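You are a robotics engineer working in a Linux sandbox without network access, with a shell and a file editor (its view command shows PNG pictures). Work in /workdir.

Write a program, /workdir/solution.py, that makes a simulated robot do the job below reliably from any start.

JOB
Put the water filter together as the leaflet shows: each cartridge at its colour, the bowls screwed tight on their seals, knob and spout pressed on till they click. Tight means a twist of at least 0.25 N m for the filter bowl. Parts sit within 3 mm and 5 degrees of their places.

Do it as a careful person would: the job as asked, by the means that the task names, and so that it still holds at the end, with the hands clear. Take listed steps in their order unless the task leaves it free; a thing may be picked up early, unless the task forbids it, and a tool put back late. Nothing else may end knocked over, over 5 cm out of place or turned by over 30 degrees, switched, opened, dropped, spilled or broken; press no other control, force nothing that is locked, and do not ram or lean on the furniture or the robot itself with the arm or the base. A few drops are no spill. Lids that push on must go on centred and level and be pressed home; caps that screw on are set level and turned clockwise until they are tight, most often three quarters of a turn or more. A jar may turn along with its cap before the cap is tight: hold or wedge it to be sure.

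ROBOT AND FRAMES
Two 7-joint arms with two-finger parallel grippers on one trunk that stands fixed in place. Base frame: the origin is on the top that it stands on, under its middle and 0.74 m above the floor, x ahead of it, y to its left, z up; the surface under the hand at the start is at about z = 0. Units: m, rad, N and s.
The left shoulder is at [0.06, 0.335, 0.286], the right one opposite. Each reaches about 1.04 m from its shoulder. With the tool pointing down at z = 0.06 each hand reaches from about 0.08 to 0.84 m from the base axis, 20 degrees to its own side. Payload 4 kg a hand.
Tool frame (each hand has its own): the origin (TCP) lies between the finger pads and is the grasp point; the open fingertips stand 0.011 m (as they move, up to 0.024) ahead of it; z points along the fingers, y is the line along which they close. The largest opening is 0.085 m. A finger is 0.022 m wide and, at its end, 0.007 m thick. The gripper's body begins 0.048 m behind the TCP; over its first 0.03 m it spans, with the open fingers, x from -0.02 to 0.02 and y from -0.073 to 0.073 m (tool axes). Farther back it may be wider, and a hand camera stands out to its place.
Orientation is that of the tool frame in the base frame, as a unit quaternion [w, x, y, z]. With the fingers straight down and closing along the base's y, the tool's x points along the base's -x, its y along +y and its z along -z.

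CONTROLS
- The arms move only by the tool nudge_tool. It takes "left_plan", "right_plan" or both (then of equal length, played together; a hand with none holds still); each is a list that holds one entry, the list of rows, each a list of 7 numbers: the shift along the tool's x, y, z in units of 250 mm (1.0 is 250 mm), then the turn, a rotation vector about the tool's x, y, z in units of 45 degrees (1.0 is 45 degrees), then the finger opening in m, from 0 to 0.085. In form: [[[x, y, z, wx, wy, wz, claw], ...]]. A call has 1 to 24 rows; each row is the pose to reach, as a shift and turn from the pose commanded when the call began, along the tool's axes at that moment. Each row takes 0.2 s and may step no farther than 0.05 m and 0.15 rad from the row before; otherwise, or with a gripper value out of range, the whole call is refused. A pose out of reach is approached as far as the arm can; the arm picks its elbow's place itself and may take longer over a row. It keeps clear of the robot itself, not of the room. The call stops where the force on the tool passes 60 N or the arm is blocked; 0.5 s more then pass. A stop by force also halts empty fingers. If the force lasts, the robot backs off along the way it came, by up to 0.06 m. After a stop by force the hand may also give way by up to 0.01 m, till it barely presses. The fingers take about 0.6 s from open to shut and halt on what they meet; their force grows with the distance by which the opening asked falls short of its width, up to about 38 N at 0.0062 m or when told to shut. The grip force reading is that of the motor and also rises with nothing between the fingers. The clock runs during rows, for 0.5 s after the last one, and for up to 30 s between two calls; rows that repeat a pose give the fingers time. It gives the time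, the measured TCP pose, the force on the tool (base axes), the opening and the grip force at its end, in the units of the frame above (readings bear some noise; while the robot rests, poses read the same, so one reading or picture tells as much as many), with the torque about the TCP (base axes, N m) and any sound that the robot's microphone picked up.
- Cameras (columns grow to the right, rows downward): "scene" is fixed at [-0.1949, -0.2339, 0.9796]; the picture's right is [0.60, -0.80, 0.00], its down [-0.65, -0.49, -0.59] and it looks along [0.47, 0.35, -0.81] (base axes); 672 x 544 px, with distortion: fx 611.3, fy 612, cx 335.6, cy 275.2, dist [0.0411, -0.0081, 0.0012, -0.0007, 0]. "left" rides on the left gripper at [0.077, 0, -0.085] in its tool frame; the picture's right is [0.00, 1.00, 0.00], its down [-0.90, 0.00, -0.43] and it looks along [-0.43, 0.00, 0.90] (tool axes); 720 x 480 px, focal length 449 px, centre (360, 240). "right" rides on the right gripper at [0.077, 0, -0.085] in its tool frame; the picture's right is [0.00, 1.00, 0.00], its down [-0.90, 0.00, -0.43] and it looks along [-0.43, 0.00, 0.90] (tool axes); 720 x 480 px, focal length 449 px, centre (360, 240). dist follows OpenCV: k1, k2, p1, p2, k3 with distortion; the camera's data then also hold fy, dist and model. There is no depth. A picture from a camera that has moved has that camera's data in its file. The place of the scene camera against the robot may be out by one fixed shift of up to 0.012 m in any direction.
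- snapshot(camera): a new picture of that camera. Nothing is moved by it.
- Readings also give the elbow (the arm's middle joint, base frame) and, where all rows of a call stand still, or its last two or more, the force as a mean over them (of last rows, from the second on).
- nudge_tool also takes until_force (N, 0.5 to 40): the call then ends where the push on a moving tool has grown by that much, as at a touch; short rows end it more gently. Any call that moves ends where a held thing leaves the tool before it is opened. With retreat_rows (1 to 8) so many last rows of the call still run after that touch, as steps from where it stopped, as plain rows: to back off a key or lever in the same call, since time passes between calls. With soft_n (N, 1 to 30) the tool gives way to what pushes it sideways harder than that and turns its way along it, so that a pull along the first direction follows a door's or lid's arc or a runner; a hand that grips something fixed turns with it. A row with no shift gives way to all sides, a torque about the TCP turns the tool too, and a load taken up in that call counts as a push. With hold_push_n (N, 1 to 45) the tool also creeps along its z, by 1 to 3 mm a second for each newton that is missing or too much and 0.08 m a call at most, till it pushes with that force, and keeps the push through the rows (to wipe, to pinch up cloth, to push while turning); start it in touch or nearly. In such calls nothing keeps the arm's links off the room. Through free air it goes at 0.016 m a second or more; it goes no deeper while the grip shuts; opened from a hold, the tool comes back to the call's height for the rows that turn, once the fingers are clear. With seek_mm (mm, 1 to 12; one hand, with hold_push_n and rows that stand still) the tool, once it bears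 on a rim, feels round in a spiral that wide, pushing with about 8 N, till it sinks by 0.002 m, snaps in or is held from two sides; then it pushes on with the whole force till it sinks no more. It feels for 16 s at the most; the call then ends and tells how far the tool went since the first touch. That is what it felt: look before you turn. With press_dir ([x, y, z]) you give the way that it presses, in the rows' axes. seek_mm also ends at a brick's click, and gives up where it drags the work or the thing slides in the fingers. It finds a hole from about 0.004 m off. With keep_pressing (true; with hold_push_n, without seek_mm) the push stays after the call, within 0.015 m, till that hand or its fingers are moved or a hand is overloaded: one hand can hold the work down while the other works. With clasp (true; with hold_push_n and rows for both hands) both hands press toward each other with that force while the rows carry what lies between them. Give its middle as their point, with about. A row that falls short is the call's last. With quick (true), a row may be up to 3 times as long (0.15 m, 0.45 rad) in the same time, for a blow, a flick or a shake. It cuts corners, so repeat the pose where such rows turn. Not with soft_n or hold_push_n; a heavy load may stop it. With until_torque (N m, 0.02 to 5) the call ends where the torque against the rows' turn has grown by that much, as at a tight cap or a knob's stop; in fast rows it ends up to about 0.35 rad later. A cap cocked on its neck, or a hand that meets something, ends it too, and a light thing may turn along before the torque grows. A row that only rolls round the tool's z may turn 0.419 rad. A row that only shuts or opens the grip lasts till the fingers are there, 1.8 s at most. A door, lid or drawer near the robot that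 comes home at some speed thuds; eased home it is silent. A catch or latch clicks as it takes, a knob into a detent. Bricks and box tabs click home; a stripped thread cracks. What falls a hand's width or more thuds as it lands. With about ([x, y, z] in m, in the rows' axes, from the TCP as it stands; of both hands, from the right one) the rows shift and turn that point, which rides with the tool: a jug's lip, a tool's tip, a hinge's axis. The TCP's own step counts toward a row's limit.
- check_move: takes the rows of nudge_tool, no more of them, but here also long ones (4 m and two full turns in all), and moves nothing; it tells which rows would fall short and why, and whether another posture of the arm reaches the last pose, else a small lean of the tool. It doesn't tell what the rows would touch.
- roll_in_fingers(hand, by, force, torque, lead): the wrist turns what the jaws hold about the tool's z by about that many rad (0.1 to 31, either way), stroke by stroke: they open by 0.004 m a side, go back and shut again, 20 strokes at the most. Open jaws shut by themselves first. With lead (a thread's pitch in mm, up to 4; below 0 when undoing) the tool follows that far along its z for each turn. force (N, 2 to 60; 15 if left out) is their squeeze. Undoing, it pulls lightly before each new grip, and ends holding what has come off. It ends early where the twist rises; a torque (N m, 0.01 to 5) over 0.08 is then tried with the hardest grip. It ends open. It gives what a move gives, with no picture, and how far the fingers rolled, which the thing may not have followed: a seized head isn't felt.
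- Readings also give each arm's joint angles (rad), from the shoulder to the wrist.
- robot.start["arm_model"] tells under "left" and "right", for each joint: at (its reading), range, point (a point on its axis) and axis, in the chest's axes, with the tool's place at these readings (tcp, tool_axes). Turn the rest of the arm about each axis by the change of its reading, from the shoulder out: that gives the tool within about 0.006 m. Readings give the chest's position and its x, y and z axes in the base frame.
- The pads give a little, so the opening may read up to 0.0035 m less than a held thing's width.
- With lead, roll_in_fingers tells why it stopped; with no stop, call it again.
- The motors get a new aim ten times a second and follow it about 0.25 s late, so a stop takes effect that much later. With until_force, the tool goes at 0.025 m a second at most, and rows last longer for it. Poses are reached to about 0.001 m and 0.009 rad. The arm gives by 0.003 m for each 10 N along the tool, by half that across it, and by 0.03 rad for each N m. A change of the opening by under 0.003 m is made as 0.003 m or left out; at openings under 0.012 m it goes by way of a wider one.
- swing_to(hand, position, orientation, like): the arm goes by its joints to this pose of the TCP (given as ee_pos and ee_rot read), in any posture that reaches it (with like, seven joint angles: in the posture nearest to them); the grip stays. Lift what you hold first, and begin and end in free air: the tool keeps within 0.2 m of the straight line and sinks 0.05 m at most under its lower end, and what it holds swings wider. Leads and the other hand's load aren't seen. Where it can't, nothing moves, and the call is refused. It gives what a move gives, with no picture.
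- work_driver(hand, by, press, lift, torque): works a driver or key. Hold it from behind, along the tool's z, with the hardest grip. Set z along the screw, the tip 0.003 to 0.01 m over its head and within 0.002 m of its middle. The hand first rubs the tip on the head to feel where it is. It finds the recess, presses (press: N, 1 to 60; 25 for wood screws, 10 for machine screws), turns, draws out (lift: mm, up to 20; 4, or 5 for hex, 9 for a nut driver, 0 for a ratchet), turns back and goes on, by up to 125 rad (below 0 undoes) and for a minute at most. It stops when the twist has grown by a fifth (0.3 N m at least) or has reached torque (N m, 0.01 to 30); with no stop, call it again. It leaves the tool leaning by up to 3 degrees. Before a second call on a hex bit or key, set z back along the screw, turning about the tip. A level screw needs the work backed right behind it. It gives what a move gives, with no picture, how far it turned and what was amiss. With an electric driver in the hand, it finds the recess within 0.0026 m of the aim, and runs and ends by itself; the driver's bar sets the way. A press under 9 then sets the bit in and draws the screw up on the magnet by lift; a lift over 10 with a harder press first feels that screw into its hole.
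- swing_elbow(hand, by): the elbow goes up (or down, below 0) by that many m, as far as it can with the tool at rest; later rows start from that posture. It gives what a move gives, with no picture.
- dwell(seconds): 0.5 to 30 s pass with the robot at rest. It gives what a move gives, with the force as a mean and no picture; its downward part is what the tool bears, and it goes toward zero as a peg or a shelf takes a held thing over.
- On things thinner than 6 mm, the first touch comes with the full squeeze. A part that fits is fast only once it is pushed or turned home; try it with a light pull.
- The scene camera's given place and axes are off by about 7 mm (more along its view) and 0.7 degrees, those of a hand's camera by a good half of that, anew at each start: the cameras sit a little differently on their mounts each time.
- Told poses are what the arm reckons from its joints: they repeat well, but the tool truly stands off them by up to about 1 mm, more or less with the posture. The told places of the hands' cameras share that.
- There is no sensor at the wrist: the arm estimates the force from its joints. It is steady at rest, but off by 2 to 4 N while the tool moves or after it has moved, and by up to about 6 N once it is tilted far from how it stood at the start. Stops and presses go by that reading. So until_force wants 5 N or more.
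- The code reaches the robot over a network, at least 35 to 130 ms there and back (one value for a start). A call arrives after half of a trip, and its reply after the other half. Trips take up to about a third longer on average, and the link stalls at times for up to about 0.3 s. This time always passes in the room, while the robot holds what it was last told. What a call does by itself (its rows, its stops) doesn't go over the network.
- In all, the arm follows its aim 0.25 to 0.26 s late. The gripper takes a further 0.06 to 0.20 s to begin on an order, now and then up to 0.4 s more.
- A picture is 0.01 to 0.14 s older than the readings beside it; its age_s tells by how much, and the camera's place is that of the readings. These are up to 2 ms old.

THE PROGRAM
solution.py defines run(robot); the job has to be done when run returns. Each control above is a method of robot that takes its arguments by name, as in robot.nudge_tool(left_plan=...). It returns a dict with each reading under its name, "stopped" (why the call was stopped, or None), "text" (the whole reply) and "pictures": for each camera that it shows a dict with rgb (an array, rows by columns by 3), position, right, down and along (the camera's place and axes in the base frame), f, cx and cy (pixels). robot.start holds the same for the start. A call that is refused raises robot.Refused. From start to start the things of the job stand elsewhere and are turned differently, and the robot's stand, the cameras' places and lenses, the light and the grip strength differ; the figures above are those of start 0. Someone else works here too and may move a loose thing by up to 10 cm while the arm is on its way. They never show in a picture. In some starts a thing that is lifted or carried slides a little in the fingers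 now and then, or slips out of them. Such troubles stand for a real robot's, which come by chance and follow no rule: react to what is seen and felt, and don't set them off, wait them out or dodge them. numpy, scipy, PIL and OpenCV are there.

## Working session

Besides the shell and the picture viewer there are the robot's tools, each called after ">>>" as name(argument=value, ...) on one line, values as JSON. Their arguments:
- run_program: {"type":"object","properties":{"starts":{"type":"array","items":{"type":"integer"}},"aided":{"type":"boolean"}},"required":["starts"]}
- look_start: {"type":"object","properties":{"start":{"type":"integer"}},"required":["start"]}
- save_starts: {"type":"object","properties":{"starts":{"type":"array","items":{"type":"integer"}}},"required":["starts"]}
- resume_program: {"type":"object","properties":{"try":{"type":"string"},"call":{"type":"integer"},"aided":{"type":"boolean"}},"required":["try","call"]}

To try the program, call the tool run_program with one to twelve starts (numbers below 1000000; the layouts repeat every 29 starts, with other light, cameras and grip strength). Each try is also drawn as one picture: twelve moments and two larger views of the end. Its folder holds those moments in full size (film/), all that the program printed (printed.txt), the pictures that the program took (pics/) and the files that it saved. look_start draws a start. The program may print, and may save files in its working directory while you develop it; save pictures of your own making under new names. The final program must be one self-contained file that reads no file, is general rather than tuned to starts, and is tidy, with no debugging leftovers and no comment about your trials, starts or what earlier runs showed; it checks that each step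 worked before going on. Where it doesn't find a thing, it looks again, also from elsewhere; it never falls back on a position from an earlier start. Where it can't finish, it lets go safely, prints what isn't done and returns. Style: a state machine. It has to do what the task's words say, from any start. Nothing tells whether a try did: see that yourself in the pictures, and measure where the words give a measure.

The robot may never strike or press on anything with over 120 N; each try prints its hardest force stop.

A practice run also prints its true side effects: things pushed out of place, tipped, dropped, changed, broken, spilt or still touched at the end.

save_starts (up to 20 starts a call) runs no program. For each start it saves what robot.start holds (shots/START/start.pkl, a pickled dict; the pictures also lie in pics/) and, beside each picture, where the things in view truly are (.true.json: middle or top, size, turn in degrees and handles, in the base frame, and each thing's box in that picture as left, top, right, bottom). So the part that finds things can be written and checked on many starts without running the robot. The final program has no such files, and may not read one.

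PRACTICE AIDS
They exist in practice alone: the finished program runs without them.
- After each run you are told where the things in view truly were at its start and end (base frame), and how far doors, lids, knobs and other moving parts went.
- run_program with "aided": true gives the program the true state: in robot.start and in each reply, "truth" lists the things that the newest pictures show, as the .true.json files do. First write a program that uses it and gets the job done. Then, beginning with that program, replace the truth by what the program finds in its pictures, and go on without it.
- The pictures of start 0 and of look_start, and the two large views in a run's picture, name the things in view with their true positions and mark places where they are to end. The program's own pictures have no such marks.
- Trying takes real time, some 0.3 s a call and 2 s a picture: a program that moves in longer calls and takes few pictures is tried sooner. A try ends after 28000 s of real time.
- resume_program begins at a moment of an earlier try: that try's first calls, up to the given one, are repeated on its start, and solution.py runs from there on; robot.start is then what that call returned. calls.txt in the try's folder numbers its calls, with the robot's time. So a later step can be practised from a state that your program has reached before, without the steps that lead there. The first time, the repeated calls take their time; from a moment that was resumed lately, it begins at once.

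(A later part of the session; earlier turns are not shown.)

>>> run_program(starts=[116,117], aided=true)

```text
start 116: the program crashed; ended at 119 s after 61 calls; force stops 0; side effects: none; picture: runs/026_start116/film.png
truly, at the start (base frame, m): rubber seal middle [0.244, 0.319, 0.023], turned -87.0 degrees; white cartridge middle [0.452, 0.507, 0.052], turned -85.0 degrees; rubber seal middle [0.248, 0.24, 0.023], turned -87.0 degrees; green cartridge middle [0.326, 0.573, 0.052], turned 80.0 degrees; rubber seal middle [0.252, 0.16, 0.023], turned -87.0 degrees; black cartridge middle [0.177, 0.42, 0.052], turned -42.0 degrees; filter bowl middle [0.193, -0.097, 0.028], turned -83.0 degrees; filter bowl middle [0.413, -0.061, 0.028], turned 94.0 degrees; filter bowl middle [0.447, -0.258, 0.028], turned 146.0 degrees; spout middle [0.257, 0.055, 0.086], turned 3.0 degrees; tap knob middle [0.12, 0.05, 0.013], turned 103.0 degrees; leaflet middle [0.627, 0.27, 0.133], turned -97.0 degrees; parts board middle [0.249, 0.208, 0.016], turned -87.0 degrees
truly, at the end (base frame, m): rubber seal middle [0.244, 0.319, 0.023], turned -87.0 degrees; white cartridge middle [0.452, 0.507, 0.052], turned -85.0 degrees; rubber seal middle [0.248, 0.24, 0.023], turned -87.0 degrees; green cartridge middle [0.326, 0.573, 0.052], turned 80.0 degrees; rubber seal middle [0.252, 0.16, 0.023], turned -87.0 degrees; black cartridge middle [0.177, 0.42, 0.052], turned -42.0 degrees; filter bowl middle [0.193, -0.097, 0.028], turned -83.0 degrees; filter bowl middle [0.413, -0.061, 0.028], turned 94.0 degrees; filter bowl middle [0.447, -0.258, 0.028], turned 146.0 degrees; spout middle [0.257, 0.055, 0.086], turned 3.0 degrees; tap knob middle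 [0.12, 0.05, 0.013], turned 103.0 degrees
   0.0 survey  #0
  16.3 calibrate  #3
  69.0    left head [394.4, 241.2, 0.0] -90.02 lens [0.8, -0.1, -7.2] [-2.5, -0.7, -3.1]
  69.0    right head [393.4, 239.8, -0.0] -89.99 lens [0.1, -2.3, 0.4] [-14.8, 5.2, -1.3]
  69.0    lost []
  69.0 search  #13
  69.0    lost []
  69.0 examine [seal at the white neck] #13
 114.7    refit 2 share 0.80 moved 1.1 err [-1.1, 0.9, 0.1] tilt 1/0
 114.7    err [-1.1, 0.9, 0.1] tilt 1/0
 114.7 loosen  #15
Traceback (most recent call last):
  File "solution.py", line 1857, in run
    _run(robot)
    ~~~~^^^^^^^
  File "solution.py", line 1793, in run
    Job(robot).run()
    ~~~~~~~~~~~~~~^^
  File "solution.py", line 1361, in run
    state = state()
  File "solution.py", line 1831, in g
    r=f(self)
  File "solution.py", line 1563, in loosen
    path = self.approach(arm, flat, grasp, 0.07) @ inverse(flat) @ path
           ~~~~~~~~~~~~~^^^^^^^^^^^^^^^^^^^^^^^^
  File "solution.py", line 1536, in approach
    self.go(arm, backed(frame @ grasp, APPROACH[-1]))
    ~~~~~~~^^^^^^^^^^^^^^^^^^^^^^^^^^^^^^^^^^^^^^^^^^
  File "solution.py", line 1381, in go
    if not arm.travel(goal, self.scene.solids(without)):
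           ~~~~~~~~~~^^^^^^^^^^^^^^^^^^^^^^^^^^^^^^^^^^
  File "solution.py", line 489, in travel
    for path, _ in itertools.islice(planner(self.tool, self.joints, goal, around), 4):
                   ~~~~~~~~~~~~~~~~^^^^^^^^^^^^^^^^^^^^^^^^^^^^^^^^^^^^^^^^^^^^^^^^^^
  File "solution.py", line 441, in routes
    flat = np.concatenate([self.chain.arcs(start, goal, long_roll, progress) for long_roll in (0, 1)])
                           ~~~~~~~~~~~~~~~^^^^^^^^^^^^^^^^^^^^^^^^^^^^^^^^^^
  File "solution.py", line 301, in arcs
    swing = least_turn(first[:, 2], last[:, 2])
  File "solution.py", line 66, in least_turn
    cross = np.cross(a, b)
ValueError: incompatible dimensions for cross product
(dimension must be 2 or 3)

start 117: the program crashed; ended at 261 s after 54 calls; force stops 0; side effects: none; picture: runs/026_start117/film.png
truly, at the start (base frame, m): rubber seal middle [0.261, 0.2, 0.023], turned -100.0 degrees; white cartridge middle [0.449, 0.344, 0.052], turned 166.0 degrees; rubber seal middle [0.247, 0.121, 0.023], turned -100.0 degrees; green cartridge middle [0.421, 0.448, 0.052], turned -64.0 degrees; rubber seal middle [0.234, 0.042, 0.023], turned -100.0 degrees; black cartridge middle [0.338, 0.38, 0.052], turned -111.0 degrees; filter bowl middle [0.242, -0.243, 0.028], turned -123.0 degrees; filter bowl middle [0.529, -0.096, 0.028], turned -104.0 degrees; filter bowl middle [0.424, -0.234, 0.028], turned -99.0 degrees; spout middle [0.216, -0.061, 0.086], turned -10.0 degrees; tap knob middle [0.119, -0.104, 0.013], turned -70.0 degrees; parts board middle [0.242, 0.089, 0.016], turned -100.0 degrees; leaflet middle [0.637, 0.226, 0.133], turned -98.0 degrees
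truly, at the end (base frame, m): rubber seal middle [0.261, 0.2, 0.023], turned -100.0 degrees; white cartridge middle [0.449, 0.344, 0.052], turned 166.0 degrees; rubber seal middle [0.247, 0.121, 0.023], turned -100.0 degrees; green cartridge middle [0.421, 0.448, 0.052], turned -64.0 degrees; rubber seal middle [0.234, 0.042, 0.023], turned -100.0 degrees; black cartridge middle [0.338, 0.38, 0.052], turned -111.0 degrees; filter bowl middle [0.242, -0.243, 0.028], turned -123.0 degrees; filter bowl middle [0.529, -0.096, 0.028], turned -104.0 degrees; filter bowl middle [0.424, -0.234, 0.028], turned -99.0 degrees; spout middle [0.216, -0.061, 0.086], turned -10.0 degrees; tap knob middle [0.119, -0.104, 0.013], turned -70.0 degrees; leaflet middle [0.637, 0.226, 0.133], turned -98.0 degrees; parts board middle [0.242, 0.089, 0.016], turned -100.0 degrees
   0.0 survey  #0
  16.5 calibrate  #3
 189.3    left head [393.7, 139.4, -0.3] -90.23 lens [-0.1, 0.9, -3.1] [0.0, -3.8, 4.0]
 189.3    right head [394.5, 139.8, 0.0] -90.01 lens [3.9, 2.8, -4.1] [1.9, -5.6, -2.9]
 189.3    lost []
 189.3 search  #13
 189.3    lost []
 189.3 examine [seal at the white neck] #13
 256.2    refit 2 share 0.89 moved 0.6 err [-1.1, -0.7, -0.3] tilt 1/0
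 256.2    err [-1.1, -0.7, -0.3] tilt 1/0
 256.2 loosen  #15
Traceback (most recent call last):
  File "solution.py", line 1857, in run
    _run(robot)
    ~~~~^^^^^^^
  File "solution.py", line 1793, in run
    Job(robot).run()
    ~~~~~~~~~~~~~~^^
  File "solution.py", line 1361, in run
    state = state()
  File "solution.py", line 1831, in g
    r=f(self)
  File "solution.py", line 1563, in loosen
    path = self.approach(arm, flat, grasp, 0.07) @ inverse(flat) @ path
           ~~~~~~~~~~~~~^^^^^^^^^^^^^^^^^^^^^^^^
  File "solution.py", line 1536, in approach
    self.go(arm, backed(frame @ grasp, APPROACH[-1]))
    ~~~~~~~^^^^^^^^^^^^^^^^^^^^^^^^^^^^^^^^^^^^^^^^^^
  File "solution.py", line 1381, in go
    if not arm.travel(goal, self.scene.solids(without)):
           ~~~~~~~~~~^^^^^^^^^^^^^^^^^^^^^^^^^^^^^^^^^^
  File "solution.py", line 489, in travel
    for path, _ in itertools.islice(planner(self.tool, self.joints, goal, around), 4):
                   ~~~~~~~~~~~~~~~~^^^^^^^^^^^^^^^^^^^^^^^^^^^^^^^^^^^^^^^^^^^^^^^^^^
  File "solution.py", line 441, in routes
    flat = np.concatenate([self.chain.arcs(start, goal, long_roll, progress) for long_roll in (0, 1)])
                           ~~~~~~~~~~~~~~~^^^^^^^^^^^^^^^^^^^^^^^^^^^^^^^^^^
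  File "solution.py", line 301, in arcs
    swing = least_turn(first[:, 2], last[:, 2])
  File "solution.py", line 66, in least_turn
    cross = np.cross(a, b)
ValueError: incompatible dimensions for cross product
(dimension must be 2 or 3)
```

```bash
cd /workdir && ls && wc -l src/* dev/* && cat dev/build.sh && cat src/00_head* src/10_geometry*
```

```text
dev
pics
runs
shots
solution.py
src
start0
view
    11 src/00_head.py
   171 src/10_geometry.py
   338 src/20_arm.py
    84 src/30_views.py
   159 src/32_outlines.py
   133 src/40_things.py
   190 src/45_finding.py
   106 src/50_scene.py
   137 src/55_plans.py
   464 src/60_job.py
    62 dev/base.py
     1 dev/build.sh
    29 dev/col.py
    36 dev/data.py
    11 dev/fake.py
    70 dev/geo0.py
    64 dev/hooks.py
     0 dev/k0.pkl
    27 dev/kin.py
     6 dev/m1.py
    13 dev/montage.py
    10 dev/t1.py
    38 dev/t2.py
    23 dev/t3.py
    18 dev/t4.py
     6 dev/t5.py
    20 dev/t6.py
     8 dev/v1.py
    24 dev/v2.py
    22 dev/v3.py
    40 dev/v4.py
    32 dev/x_common.py
    16 dev/x_knob_ok.py
    11 dev/x_run.py
    29 dev/x_seal_ok.py
     1 dev/xb.sh
  2410 total
cd /workdir; if [ "$1" = final ]; then cat src/[0-9]*.py > solution.py; else cat src/[0-9]*.py dev/hooks.py $1 > solution.py; fi; python -c "import ast;ast.parse(open('solution.py').read())"; python -m pyflakes solution.py 2>/dev/null | head
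"""Puts the water filter together: seals, cartridges, bowls, knob and spout, in the leaflet's order."""

import itertools
import math

import cv2
import numpy as np
from scipy.ndimage import map_coordinates
from scipy.optimize import least_squares
from scipy.spatial.transform import Rotation

# ---------------------------------------------------------------- geometry
# Poses are 4 x 4 matrices. Every helper takes stacks of its arguments too.

UP = np.array([0.0, 0.0, 1.0])
DOWNWARD = np.diag([-1.0, 1.0, -1.0])
HANDS = ("left", "right")


class Setback(Exception):
    """A step did not work as planned; the job looks again and goes on."""


class Slip(Setback):
    """The held part has left the hand."""


def ramp(value, low, high):
    return np.clip((value - low) / (high - low), 0.0, 1.0)


def norm(v):
    return np.linalg.norm(v, axis=-1)


def unit(v):
    v = np.asarray(v, float)
    return v / np.maximum(norm(v), 1e-12)[..., None]


def wrap(angle):
    return (angle + np.pi) % (2 * np.pi) - np.pi


def turn(vector):
    vector = np.asarray(vector, float)
    flat = Rotation.from_rotvec(vector.reshape(-1, 3)).as_matrix()
    return flat.reshape(vector.shape[:-1] + (3, 3))


def turn_vector(matrix):
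    flat = Rotation.from_matrix(matrix.reshape(-1, 3, 3)).as_rotvec()
    return flat.reshape(matrix.shape[:-2] + (3,))


def spin(angle):
    return turn(np.multiply.outer(angle, UP))


def lean(angle):
    return turn(np.multiply.outer(angle, [0.0, 1.0, 0.0]))


def least_turn(a, b):
    """The smallest rotation vector that takes direction a to direction b."""
    cross = np.cross(a, b)
    angle = np.arctan2(norm(cross), np.sum(a * b, axis=-1))
    return unit(cross + [0.0, 1e-11, 0.0]) * angle[..., None]


def pose(position=(0.0, 0.0, 0.0), axes=np.eye(3)):
    position, axes = np.asarray(position, float), np.asarray(axes, float)
    shape = np.broadcast_shapes(position.shape[:-1], axes.shape[:-2])
    out = np.zeros(shape + (4, 4))
    out[..., :3, :3], out[..., :3, 3], out[..., 3, 3] = axes, position, 1.0
    return out


def along(position, direction):
    """A pose whose z axis points in the direction."""
    return pose(position, turn(least_turn(UP, unit(direction))))


def origin(frame):
    return frame[..., :3, 3]


def axis(frame, index=2):
    return frame[..., :3, index]


def heading(vector):
    return np.arctan2(vector[..., 1], vector[..., 0])


def slant(frame):
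    """The angle between a frame's z axis and straight up."""
    return np.arccos(np.clip(frame[..., 2, 2], -1.0, 1.0))


def shifted(frame, shift):
    return pose(origin(frame) + shift, frame[..., :3, :3])


def raised(frame, height):
    return shifted(frame, np.multiply.outer(height, UP))


def carry(frame, points):
    """Points given in a frame, in the frame's parent."""
    points = np.asarray(points, float)
    if points.ndim == 1:
        return frame[..., :3, :3] @ points + origin(frame)
    return points @ np.swapaxes(frame[..., :3, :3], -1, -2) + origin(frame)[..., None, :]


def inverse(frame):
    return np.linalg.inv(frame)


def between(a, b, share):
    """Poses on the straight way from a to b."""
    share = np.asarray(share, float)[..., None]
    twist = turn_vector(np.swapaxes(a[..., :3, :3], -1, -2) @ b[..., :3, :3])
    return pose(origin(a) + share * (origin(b) - origin(a)), a[..., :3, :3] @ turn(share * twist))


def apart(a, b):
    """The distance and the angle between two poses."""
    relative = inverse(a) @ b
    return norm(origin(relative)), norm(turn_vector(relative[..., :3, :3]))


class Rod:
    """A solid cylinder."""

    def __init__(self, a, b, radius):
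        a, b = np.asarray(a, float), np.asarray(b, float)
        self.middle, self.axis, self.half, self.radius = (a + b) / 2, unit(b - a), norm(b - a) / 2, radius
        self.bound = math.hypot(self.half, radius)

    def distance(self, points):
        offset = points - self.middle
        height = offset @ self.axis
        side = np.sqrt(np.maximum(np.einsum("...i,...i", offset, offset) - height ** 2, 0.0)) - self.radius
        end = np.abs(height) - self.half
        return np.hypot(np.maximum(side, 0.0), np.maximum(end, 0.0)) + np.minimum(np.maximum(side, end), 0.0)

    def corners(self):
        ring = self.radius * axis(spin(np.arange(16) * np.pi / 8), 0)
        return carry(along(self.middle, self.axis), np.vstack([ring - self.half * UP, ring + self.half * UP]))


class Block:
    """A solid box between two corners given in a frame."""

    def __init__(self, frame, low, high):
        low, high = np.asarray(low, float), np.asarray(high, float)
        self.middle, self.axes, self.half = carry(frame, (low + high) / 2), frame[:3, :3], (high - low) / 2
        self.bound = norm(self.half)

    def distance(self, points):
        over = np.abs((points - self.middle) @ self.axes) - self.half
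        return norm(np.maximum(over, 0.0)) + np.minimum(over.max(axis=-1), 0.0)

    def corners(self):
        return self.middle + (np.array(list(itertools.product((-1, 1), repeat=3))) * self.half) @ self.axes.T


def clearance(centres, radii, solids, care=0.06):
    """The least gap between sets of balls (..., n, 3) and the solids, counted up to care."""
    flat = centres.reshape(-1, 3)
    sizes = np.broadcast_to(radii, centres.shape[:-1]).ravel()
    gap = np.full(len(flat), care)
    square = np.einsum("ij,ij->i", flat, flat)
    for solid in solids:
        reach = solid.bound + care + sizes
        near = np.flatnonzero(square - 2 * flat @ solid.middle + solid.middle @ solid.middle < reach * reach)
        gap[near] = np.minimum(gap[near], solid.distance(flat[near]) - sizes[near])
    return gap.reshape(centres.shape[:-1]).min(axis=-1, initial=care)
```

```bash
cd /workdir && cat src/20_arm*
```

```text
# ---------------------------------------------------------------- the arms

FULL_OPENING = 0.085
NO_LOAD = np.zeros((0, 4))
WRIST_BACK = 0.3095
CAMERA_MOUNT = pose([0.0768, 0.0, -0.0845], lean(-math.asin(0.43)) @ spin(np.pi / 2))
MAST = [Rod([0, 0, 0], [0, 0, 0.05], 0.052), Block(pose(), [-0.12, -0.03, 0.0], [0.05, 0.03, 0.13]),
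        Rod([-0.01, 0, 0.1], [-0.01, 0, 1.1], 0.035)]


def fingertip(opening):
    """How far the fingertips stand ahead of the TCP."""
    side = max(opening / 2 - 0.0049, 0.0)
    return min(math.sqrt(0.0571 ** 2 - side ** 2) - 0.032, 0.024)


def hand_balls(opening):
    """Balls (x, y, z, radius) that fill the hand and the wrist; those of the fingertips come first."""
    tip, half = fingertip(opening), opening / 2
    pairs = [(x, half + 0.0035, tip - back, 0.0037) for x in (-0.008, 0.008) for back in (0.0037, 0.014)]
    pairs += [(x, half + 0.007, tip - 0.027, 0.007) for x in (-0.005, 0.005)]
    pairs += [(0.0, half + 0.013, tip - 0.045, 0.016), (0.0, 0.033 + opening / 4, -0.062, 0.021),
              (0.0, 0.018, -0.069, 0.021), (0.0, 0.04, -0.095, 0.024), (0.052, 0.022, -0.17, 0.03)]
    balls = [(x, sign * y, z, r) for x, y, z, r in pairs for sign in (-1, 1)]
    balls += [(0.085, 0.0, -0.1, 0.028), (0.0, 0.0, -0.115, 0.042)]
    balls += [(0.0, 0.0, -back, 0.048) for back in (0.155, 0.205, 0.255, WRIST_BACK)]
    return np.array(balls)


class Chain:
    """The kinematics of one arm, for many postures at once."""

    def __init__(self, model, chest):
        self.rest = np.array(model["at"])
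        self.low, self.high = np.array(model["range"]).T
        self.points = carry(chest, model["point"])
        self.axes = unit(np.array(model["axis"]) @ chest[:3, :3].T)
        self.tool = chest @ pose(model["tcp"], np.array(model["tool_axes"]).T)
        self.shoulder = np.append(self.points[0, :2], self.points[1, 2])
        self.cross = np.swapaxes(np.cross(self.axes[:, None], np.eye(3)), 1, 2)

    def forward(self, joints):
        """The tool's poses, and the joints' points and axes."""
        change = joints - self.rest
        sines, cosines = np.sin(change)[..., None, None], np.cos(change)[..., None, None]
        turns = np.eye(3) + sines * self.cross + (1 - cosines) * (self.cross @ self.cross)
        points, axes = np.empty((2, len(joints), 7, 3))
        rotation, shift = np.eye(3), np.zeros(3)
        for j in range(7):
            points[:, j], axes[:, j] = rotation @ self.points[j] + shift, rotation @ self.axes[j]
            rotation = rotation @ turns[:, j]
            shift = points[:, j] - rotation @ self.points[j]
        return pose(shift, rotation) @ self.tool, points, axes

    def step(self, joints, goals, damping, pull=None):
        """One least-motion step toward the goals, and the error before it."""
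        tool, points, axes = self.forward(joints)
        twist = turn_vector(goals[:, :3, :3] @ np.swapaxes(tool[:, :3, :3], 1, 2))
        error = np.concatenate([origin(goals) - origin(tool), 0.3 * twist], axis=1)
        moves = np.concatenate([np.cross(axes, origin(tool)[:, None] - points), 0.3 * axes], axis=2)
        free = np.zeros_like(joints) if pull is None else pull
        wanted = error - np.einsum("kj,kji->ki", free, moves)
        gram = np.swapaxes(moves, 1, 2) @ moves + damping ** 2 * np.eye(6)
        change = free + (moves @ np.linalg.solve(gram, wanted[..., None]))[..., 0]
        return joints + change / np.maximum(np.abs(change).max(axis=1, keepdims=True) / 0.5, 1.0), norm(error)

    def solve(self, goals):
        """Elbow-up postures for tool poses, and the room left to their joints (negative out of reach)."""
        wrist = origin(goals) - WRIST_BACK * axis(goals)
        joints = np.tile([0.0, 0.4, 0.0, 1.7, 0.0, 1.0, 0.0], (len(goals), 1))
        joints[:, 0] = heading(wrist - self.shoulder) * np.sign(self.axes[0, 2])
        for count in range(26):
            tool, _, axes = self.forward(joints)
            upright = turn(least_turn(axis(tool), axis(goals)))
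            roll = turn_vector(goals[:, :3, :3] @ np.swapaxes(upright @ tool[:, :3, :3], 1, 2))
            sense = np.sum(axes[:, 6] * axis(tool), axis=1)
            joints[:, 6] = wrap(joints[:, 6] + sense * np.sum(roll * axis(goals), axis=1))
            pull = -0.5 * joints * np.eye(7)[2] if count < 20 else None
            joints, error = self.step(joints, goals, 0.03 if count < 12 else 0.008, pull)
        return joints, np.where(error < 0.001, self.room(joints), -1.0)

    def follow(self, joints, paths):
        """The postures that the arm takes along paths (k, n, 4, 4), and how far it falls short."""
        joints = np.broadcast_to(joints, (len(paths), 7))
        postures, short = np.empty(paths.shape[:2] + (7,)), np.empty(paths.shape[:2])
        for i in range(paths.shape[1]):
            for _ in range(3):
                joints, short[:, i] = self.step(joints, paths[:, i], 0.004)
            postures[:, i] = joints
        return postures, short

    def room(self, joints):
        """How far, in rad, postures are from the nearest end of a joint or from a stretched arm."""
        ends = np.minimum(joints - self.low, self.high - joints).min(axis=-1)
        return np.minimum(ends, (joints[..., 3] - 0.15) / 2)

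    def link_balls(self, joints):
        """The centres of balls that fill the upper arm and the forearm."""
        points = self.forward(joints.reshape(-1, 7))[1]
        shares = np.linspace(0.25, 1.0, 5)[:, None]
        links = [points[:, a, None] + shares * (points[:, b, None] - points[:, a, None]) for a, b in ((1, 3), (3, 5))]
        return np.concatenate(links, axis=1).reshape(joints.shape[:-1] + (10, 3))

    def pedestal(self):
        return Rod(self.shoulder * [1, 1, 0], self.shoulder + 0.05 * UP, 0.052)

    def solids(self, joints):
        tool, points, _ = (part[0] for part in self.forward(joints[None]))
        return [self.pedestal(), Rod(points[1], points[3] + 0.05 * unit(points[3] - points[1]), 0.058),
                Rod(points[3], points[5] + 0.04 * unit(points[5] - points[3]), 0.055),
                Rod(points[5], carry(tool, [0, 0, -0.15]), 0.05),
                Block(tool, [-0.04, -0.075, -0.2], [0.11, 0.075, 0.02])]

    def arcs(self, start, goal, long_roll, progress):
        """Poses from start to goal whose wrist circles the shoulder, rolling the short or the long way."""
        wrists = [origin(end) - WRIST_BACK * axis(end) - self.shoulder for end in (start, goal)]
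        bearings, radii = [heading(w) for w in wrists], [norm(w[:2]) for w in wrists]
        first, last = (spin(-bearing) @ end[:3, :3] for bearing, end in zip(bearings, (start, goal)))
        swing = least_turn(first[:, 2], last[:, 2])
        roll = turn_vector((turn(swing) @ first).T @ last)[2]
        roll -= long_roll * math.copysign(2 * np.pi, roll)
        bearing = bearings[0] + progress * wrap(bearings[1] - bearings[0])
        axes = spin(bearing) @ turn(np.multiply.outer(progress, swing)) @ first @ spin(progress * roll)
        radius = radii[0] + progress * (radii[1] - radii[0])
        places = self.shoulder + radius[..., None] * axis(spin(bearing), 0) + WRIST_BACK * axis(axes)
        places[..., 2] = start[2, 3] + progress * (goal[2, 3] - start[2, 3])
        return pose(places, axes)


class Arm:
    """One arm of the robot: its readings and its moves."""

    def __init__(self, rig, name):
        start = rig.reading
        self.rig, self.name = rig, name
        self.chain = Chain(start["arm_model"][name], pose(start["chest position"], np.array(start["chest axes"]).T))
        self.opening = FULL_OPENING
        self.load = NO_LOAD
        self.lens = pose()
        self.parked = False

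    def read(self, quantity):
        return np.array(self.rig.reading[f"{self.name}_{quantity}"], float)

    @property
    def tool(self):
        return pose(self.read("ee_pos"), Rotation.from_quat(np.roll(self.read("ee_rot"), -1)).as_matrix())

    @property
    def joints(self):
        return self.read("joint angles")

    @property
    def width(self):
        return float(self.read("grip_width"))

    @property
    def squeeze(self):
        return float(self.read("finger_force"))

    @property
    def other(self):
        return self.rig.arms[HANDS[1 - HANDS.index(self.name)]]

    def rows(self, poses):
        relative = inverse(self.tool) @ poses
        twists = turn_vector(relative[:, :3, :3])
        for i in range(1, len(twists)):
            around = twists[i] - 2 * np.pi * unit(twists[i])
            if norm(around - twists[i - 1]) < norm(twists[i] - twists[i - 1]):
                twists[i] = around
        table = np.column_stack([origin(relative) / 0.25, twists / (np.pi / 4), np.full(len(poses), self.opening)])
        return {f"{self.name}_plan": [table.tolist()]}

    def command(self, control, **arguments):
        try:
            reply = getattr(self.rig.robot, control)(**arguments)
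        except self.rig.robot.Refused as refusal:
            raise Setback(f"{control} was refused: {refusal}") from None
        if "left_ee_pos" in reply:
            self.rig.reading = reply
        self.rig.clicks += any(sound in str(reply.get("heard")) for sound in ("snap", "click"))
        if len(self.load) and "left the tool" in str(reply.get("stopped")):
            self.load = NO_LOAD
            raise Slip(f"the part slipped out of the {self.name} hand")
        return reply

    def snapshot(self):
        return View(self.command("snapshot", camera=self.name)["pictures"][self.name], self)

    def nudge(self, poses, **options):
        return self.command("nudge_tool", **self.rows(poses), **options)

    def grip(self, opening, rows=1):
        self.opening = float(np.clip(opening, 0.0, FULL_OPENING))
        return self.nudge(np.tile(self.tool, (rows, 1, 1)))

    def play(self, path, step=0.045, twist=0.135, **options):
        """Goes along a path in even rows; returns the reply of the last call."""
        path = np.concatenate([self.tool[None], path])
        lengths, angles = apart(path[:-1], path[1:])
        clock = np.append(0.0, np.cumsum(np.maximum(np.maximum(lengths / step, angles / twist), 1e-6)))
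        count = math.ceil(clock[-1])
        where = np.interp(np.arange(1, count + 1) * clock[-1] / count, clock, np.arange(len(path)))
        index = np.minimum(where.astype(int), len(path) - 2)
        poses = between(path[index], path[index + 1], where - index)
        for chunk in np.array_split(poses, math.ceil(count / 22)):
            reply = self.nudge(chunk, **options)
            if reply["stopped"] or "out of reach" in reply["text"]:
                break
        return reply

    def slide(self, goal, step=0.03, **options):
        return self.play(goal[None], step, 0.1, **options)

    def settle(self, goal):
        """Goes straight to a pose and takes up what is left over."""
        for _ in range(3):
            self.arrive(self.slide(goal), goal, 0.012)
            distance, angle = apart(self.tool, goal)
            if distance < 0.0006 and angle < 0.006:
                break

    def feel(self, goal, force=6):
        """Goes slowly toward a pose until it touches something; returns how far short of the pose it ends."""
        reply = self.slide(goal, 0.004, until_force=force)
        if not reply["stopped"]:
            self.arrive(reply, goal)
        return float(apart(self.tool, goal)[0])

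    def arrive(self, reply, goal, slack=0.006):
        if reply["stopped"]:
            raise Setback(f"the {self.name} hand was stopped: {reply['stopped']}")
        distance, angle = apart(self.tool, goal)
        if distance > slack or angle > 0.04:
            raise Setback(f"the {self.name} hand fell short by {distance:.3f} m and {angle:.2f} rad")

    def hand_gap(self, tools, solids, opening=None, load=None):
        """The gap that the hand and its load keep to the solids and to the robot's fixed parts."""
        balls = np.vstack([hand_balls(self.opening if opening is None else opening),
                           self.load if load is None else load])
        fixed = MAST + [arm.chain.pedestal() for arm in self.rig.arms.values()]
        return clearance(carry(tools, balls[:, :3]), balls[:, 3], solids + fixed)

    def link_gap(self, postures, solids):
        return clearance(self.chain.link_balls(postures), 0.055, solids + MAST + [self.other.chain.pedestal()])

    def passable(self, path):
        """Whether the robot itself expects to get along the path."""
        picks = np.unique(np.linspace(0, len(path) - 1, 22).round().astype(int))
        return "fall short" not in self.command("check_move", **self.rows(path[picks]))["text"]

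    def routes(self, start, joints, goal, solids):
        """Yields clear paths from start to goal with their last postures, the lowest first."""
        clock = np.linspace(0.0, 1.0, 45)
        hump = np.clip(np.minimum(clock, 1 - clock) / 0.2, 0.0, 1.0)
        progress = np.array([np.clip((clock - a) / (1 - a - b), 0.0, 1.0)
                             for a, b in ((0, 0), (0.2, 0), (0, 0.2), (0.2, 0.2))])
        flat = np.concatenate([self.chain.arcs(start, goal, long_roll, progress) for long_roll in (0, 1)])
        ends = self.hand_gap(np.stack([start, goal]), solids) - 0.002
        away = [norm(origin(flat) - origin(end)) for end in (start, goal)]
        least_room = min(0.04, self.chain.room(joints) - 0.02)
        least_link_gap = min(0.005, self.link_gap(joints, solids) - 0.002)
        for climb in (0.0, 0.03, 0.06, 0.1, 0.15, 0.21, 0.28, 0.36):
            rise = hump * np.maximum(min(start[2, 3], goal[2, 3]) + climb - flat[..., 2, 3], 0.0)
            if climb and not rise.any():
                continue
            paths = raised(flat, rise)
            needed = np.minimum(0.022, np.minimum(*(end + 0.15 * np.maximum(far, rise - 0.08)
                                                    for end, far in zip(ends, away))))
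            paths = paths[(self.hand_gap(paths, solids) >= needed).all(axis=1)]
            if not len(paths):
                continue
            postures, short = self.chain.follow(joints, paths)
            good = (short.max(axis=1) < 0.002) & (self.chain.room(postures).min(axis=1) > least_room)
            good &= np.abs(np.diff(postures, axis=1)).max(axis=(1, 2)) < 0.6
            good &= self.link_gap(postures, solids).min(axis=1) > least_link_gap
            effort = np.abs(np.diff(postures, axis=1)).sum(axis=(1, 2))
            for k in sorted(np.flatnonzero(good), key=lambda k: effort[k])[:2]:
                yield paths[k], postures[k, -1]

    def detours(self, start, joints, goal, solids):
        """Yields paths to poses from which there is a route to the goal."""
        bearings = np.array([heading(origin(end) - self.chain.shoulder) for end in (start, goal)])
        bearings = np.append(bearings[0] + wrap(bearings[1] - bearings[0]) / 2, bearings)
        halts = [raised(start, 0.12), raised(goal, 0.12)]
        halts += [pose(self.chain.shoulder * [1, 1, 0], spin(bearing)) @ pose([0.42, 0.0, 0.34], spin(yaw) @ DOWNWARD)
                  for bearing in bearings for yaw in (np.pi, 1.2, -1.2)]
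        for halt in halts:
            if self.hand_gap(halt, solids) > 0.02:
                for path, posture in itertools.islice(self.routes(start, joints, halt, solids), 1):
                    if next(self.routes(halt, posture, goal, solids), None):
                        yield path, posture

    def way(self, start, joints, goal, solids):
        """The posture in which the arm would get from start to goal, or None."""
        for _, posture in self.routes(start, joints, goal, solids):
            return posture
        for path, posture in self.detours(start, joints, goal, solids):
            return next(self.routes(path[-1], posture, goal, solids))[1]
        return None

    def travel(self, goal, solids, detour=True):
        """Takes the hand to a pose through free air; False if there is no way."""
        around = solids + self.other.chain.solids(self.other.joints)
        for planner in (self.routes, self.detours)[:1 + detour]:
            for path, _ in itertools.islice(planner(self.tool, self.joints, goal, around), 4):
                if self.passable(path):
                    self.parked = False
                    self.arrive(self.play(path), path[-1], 0.012)
                    return planner == self.routes or self.travel(goal, solids, detour=False)
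        return False

    def strain(self, tools, solids, opening, load=NO_LOAD, margin=0.002):
        """The cost of holding each row of poses (k, n, 4, 4), endless where it can't be done, and the first postures."""
        cost, postures = np.full(len(tools), np.inf), np.zeros((len(tools), 7))
        wrists = norm(origin(tools) - WRIST_BACK * axis(tools) - self.chain.shoulder)
        able = np.flatnonzero(((wrists > 0.24) & (wrists < 0.74)).all(axis=1))
        gap = self.hand_gap(tools[able], solids, opening, load).min(axis=1)
        able, gap = able[gap > margin], gap[gap > margin]
        if len(able):
            joints, room = self.chain.solve(tools[able, 0])
            rest, short = self.chain.follow(joints, tools[able])
            room = np.minimum(room, np.where(short.max(axis=1) < 0.002, self.chain.room(rest).min(axis=1), -1.0))
            links = self.link_gap(rest, solids).min(axis=1)
            price = 3 * ramp(gap, 0.016, 0.0) + 2 * ramp(room, 0.35, 0.0) + ramp(links, 0.04, 0.0)
            cost[able], postures[able] = np.where((room > 0.045) & (links > 0.008), price, np.inf), joints
        return cost, postures


class Rig:
    """The robot with its latest reading."""

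    def __init__(self, robot):
        self.robot, self.reading, self.clicks = robot, robot.start, 0
        self.arms = {name: Arm(self, name) for name in HANDS}
```

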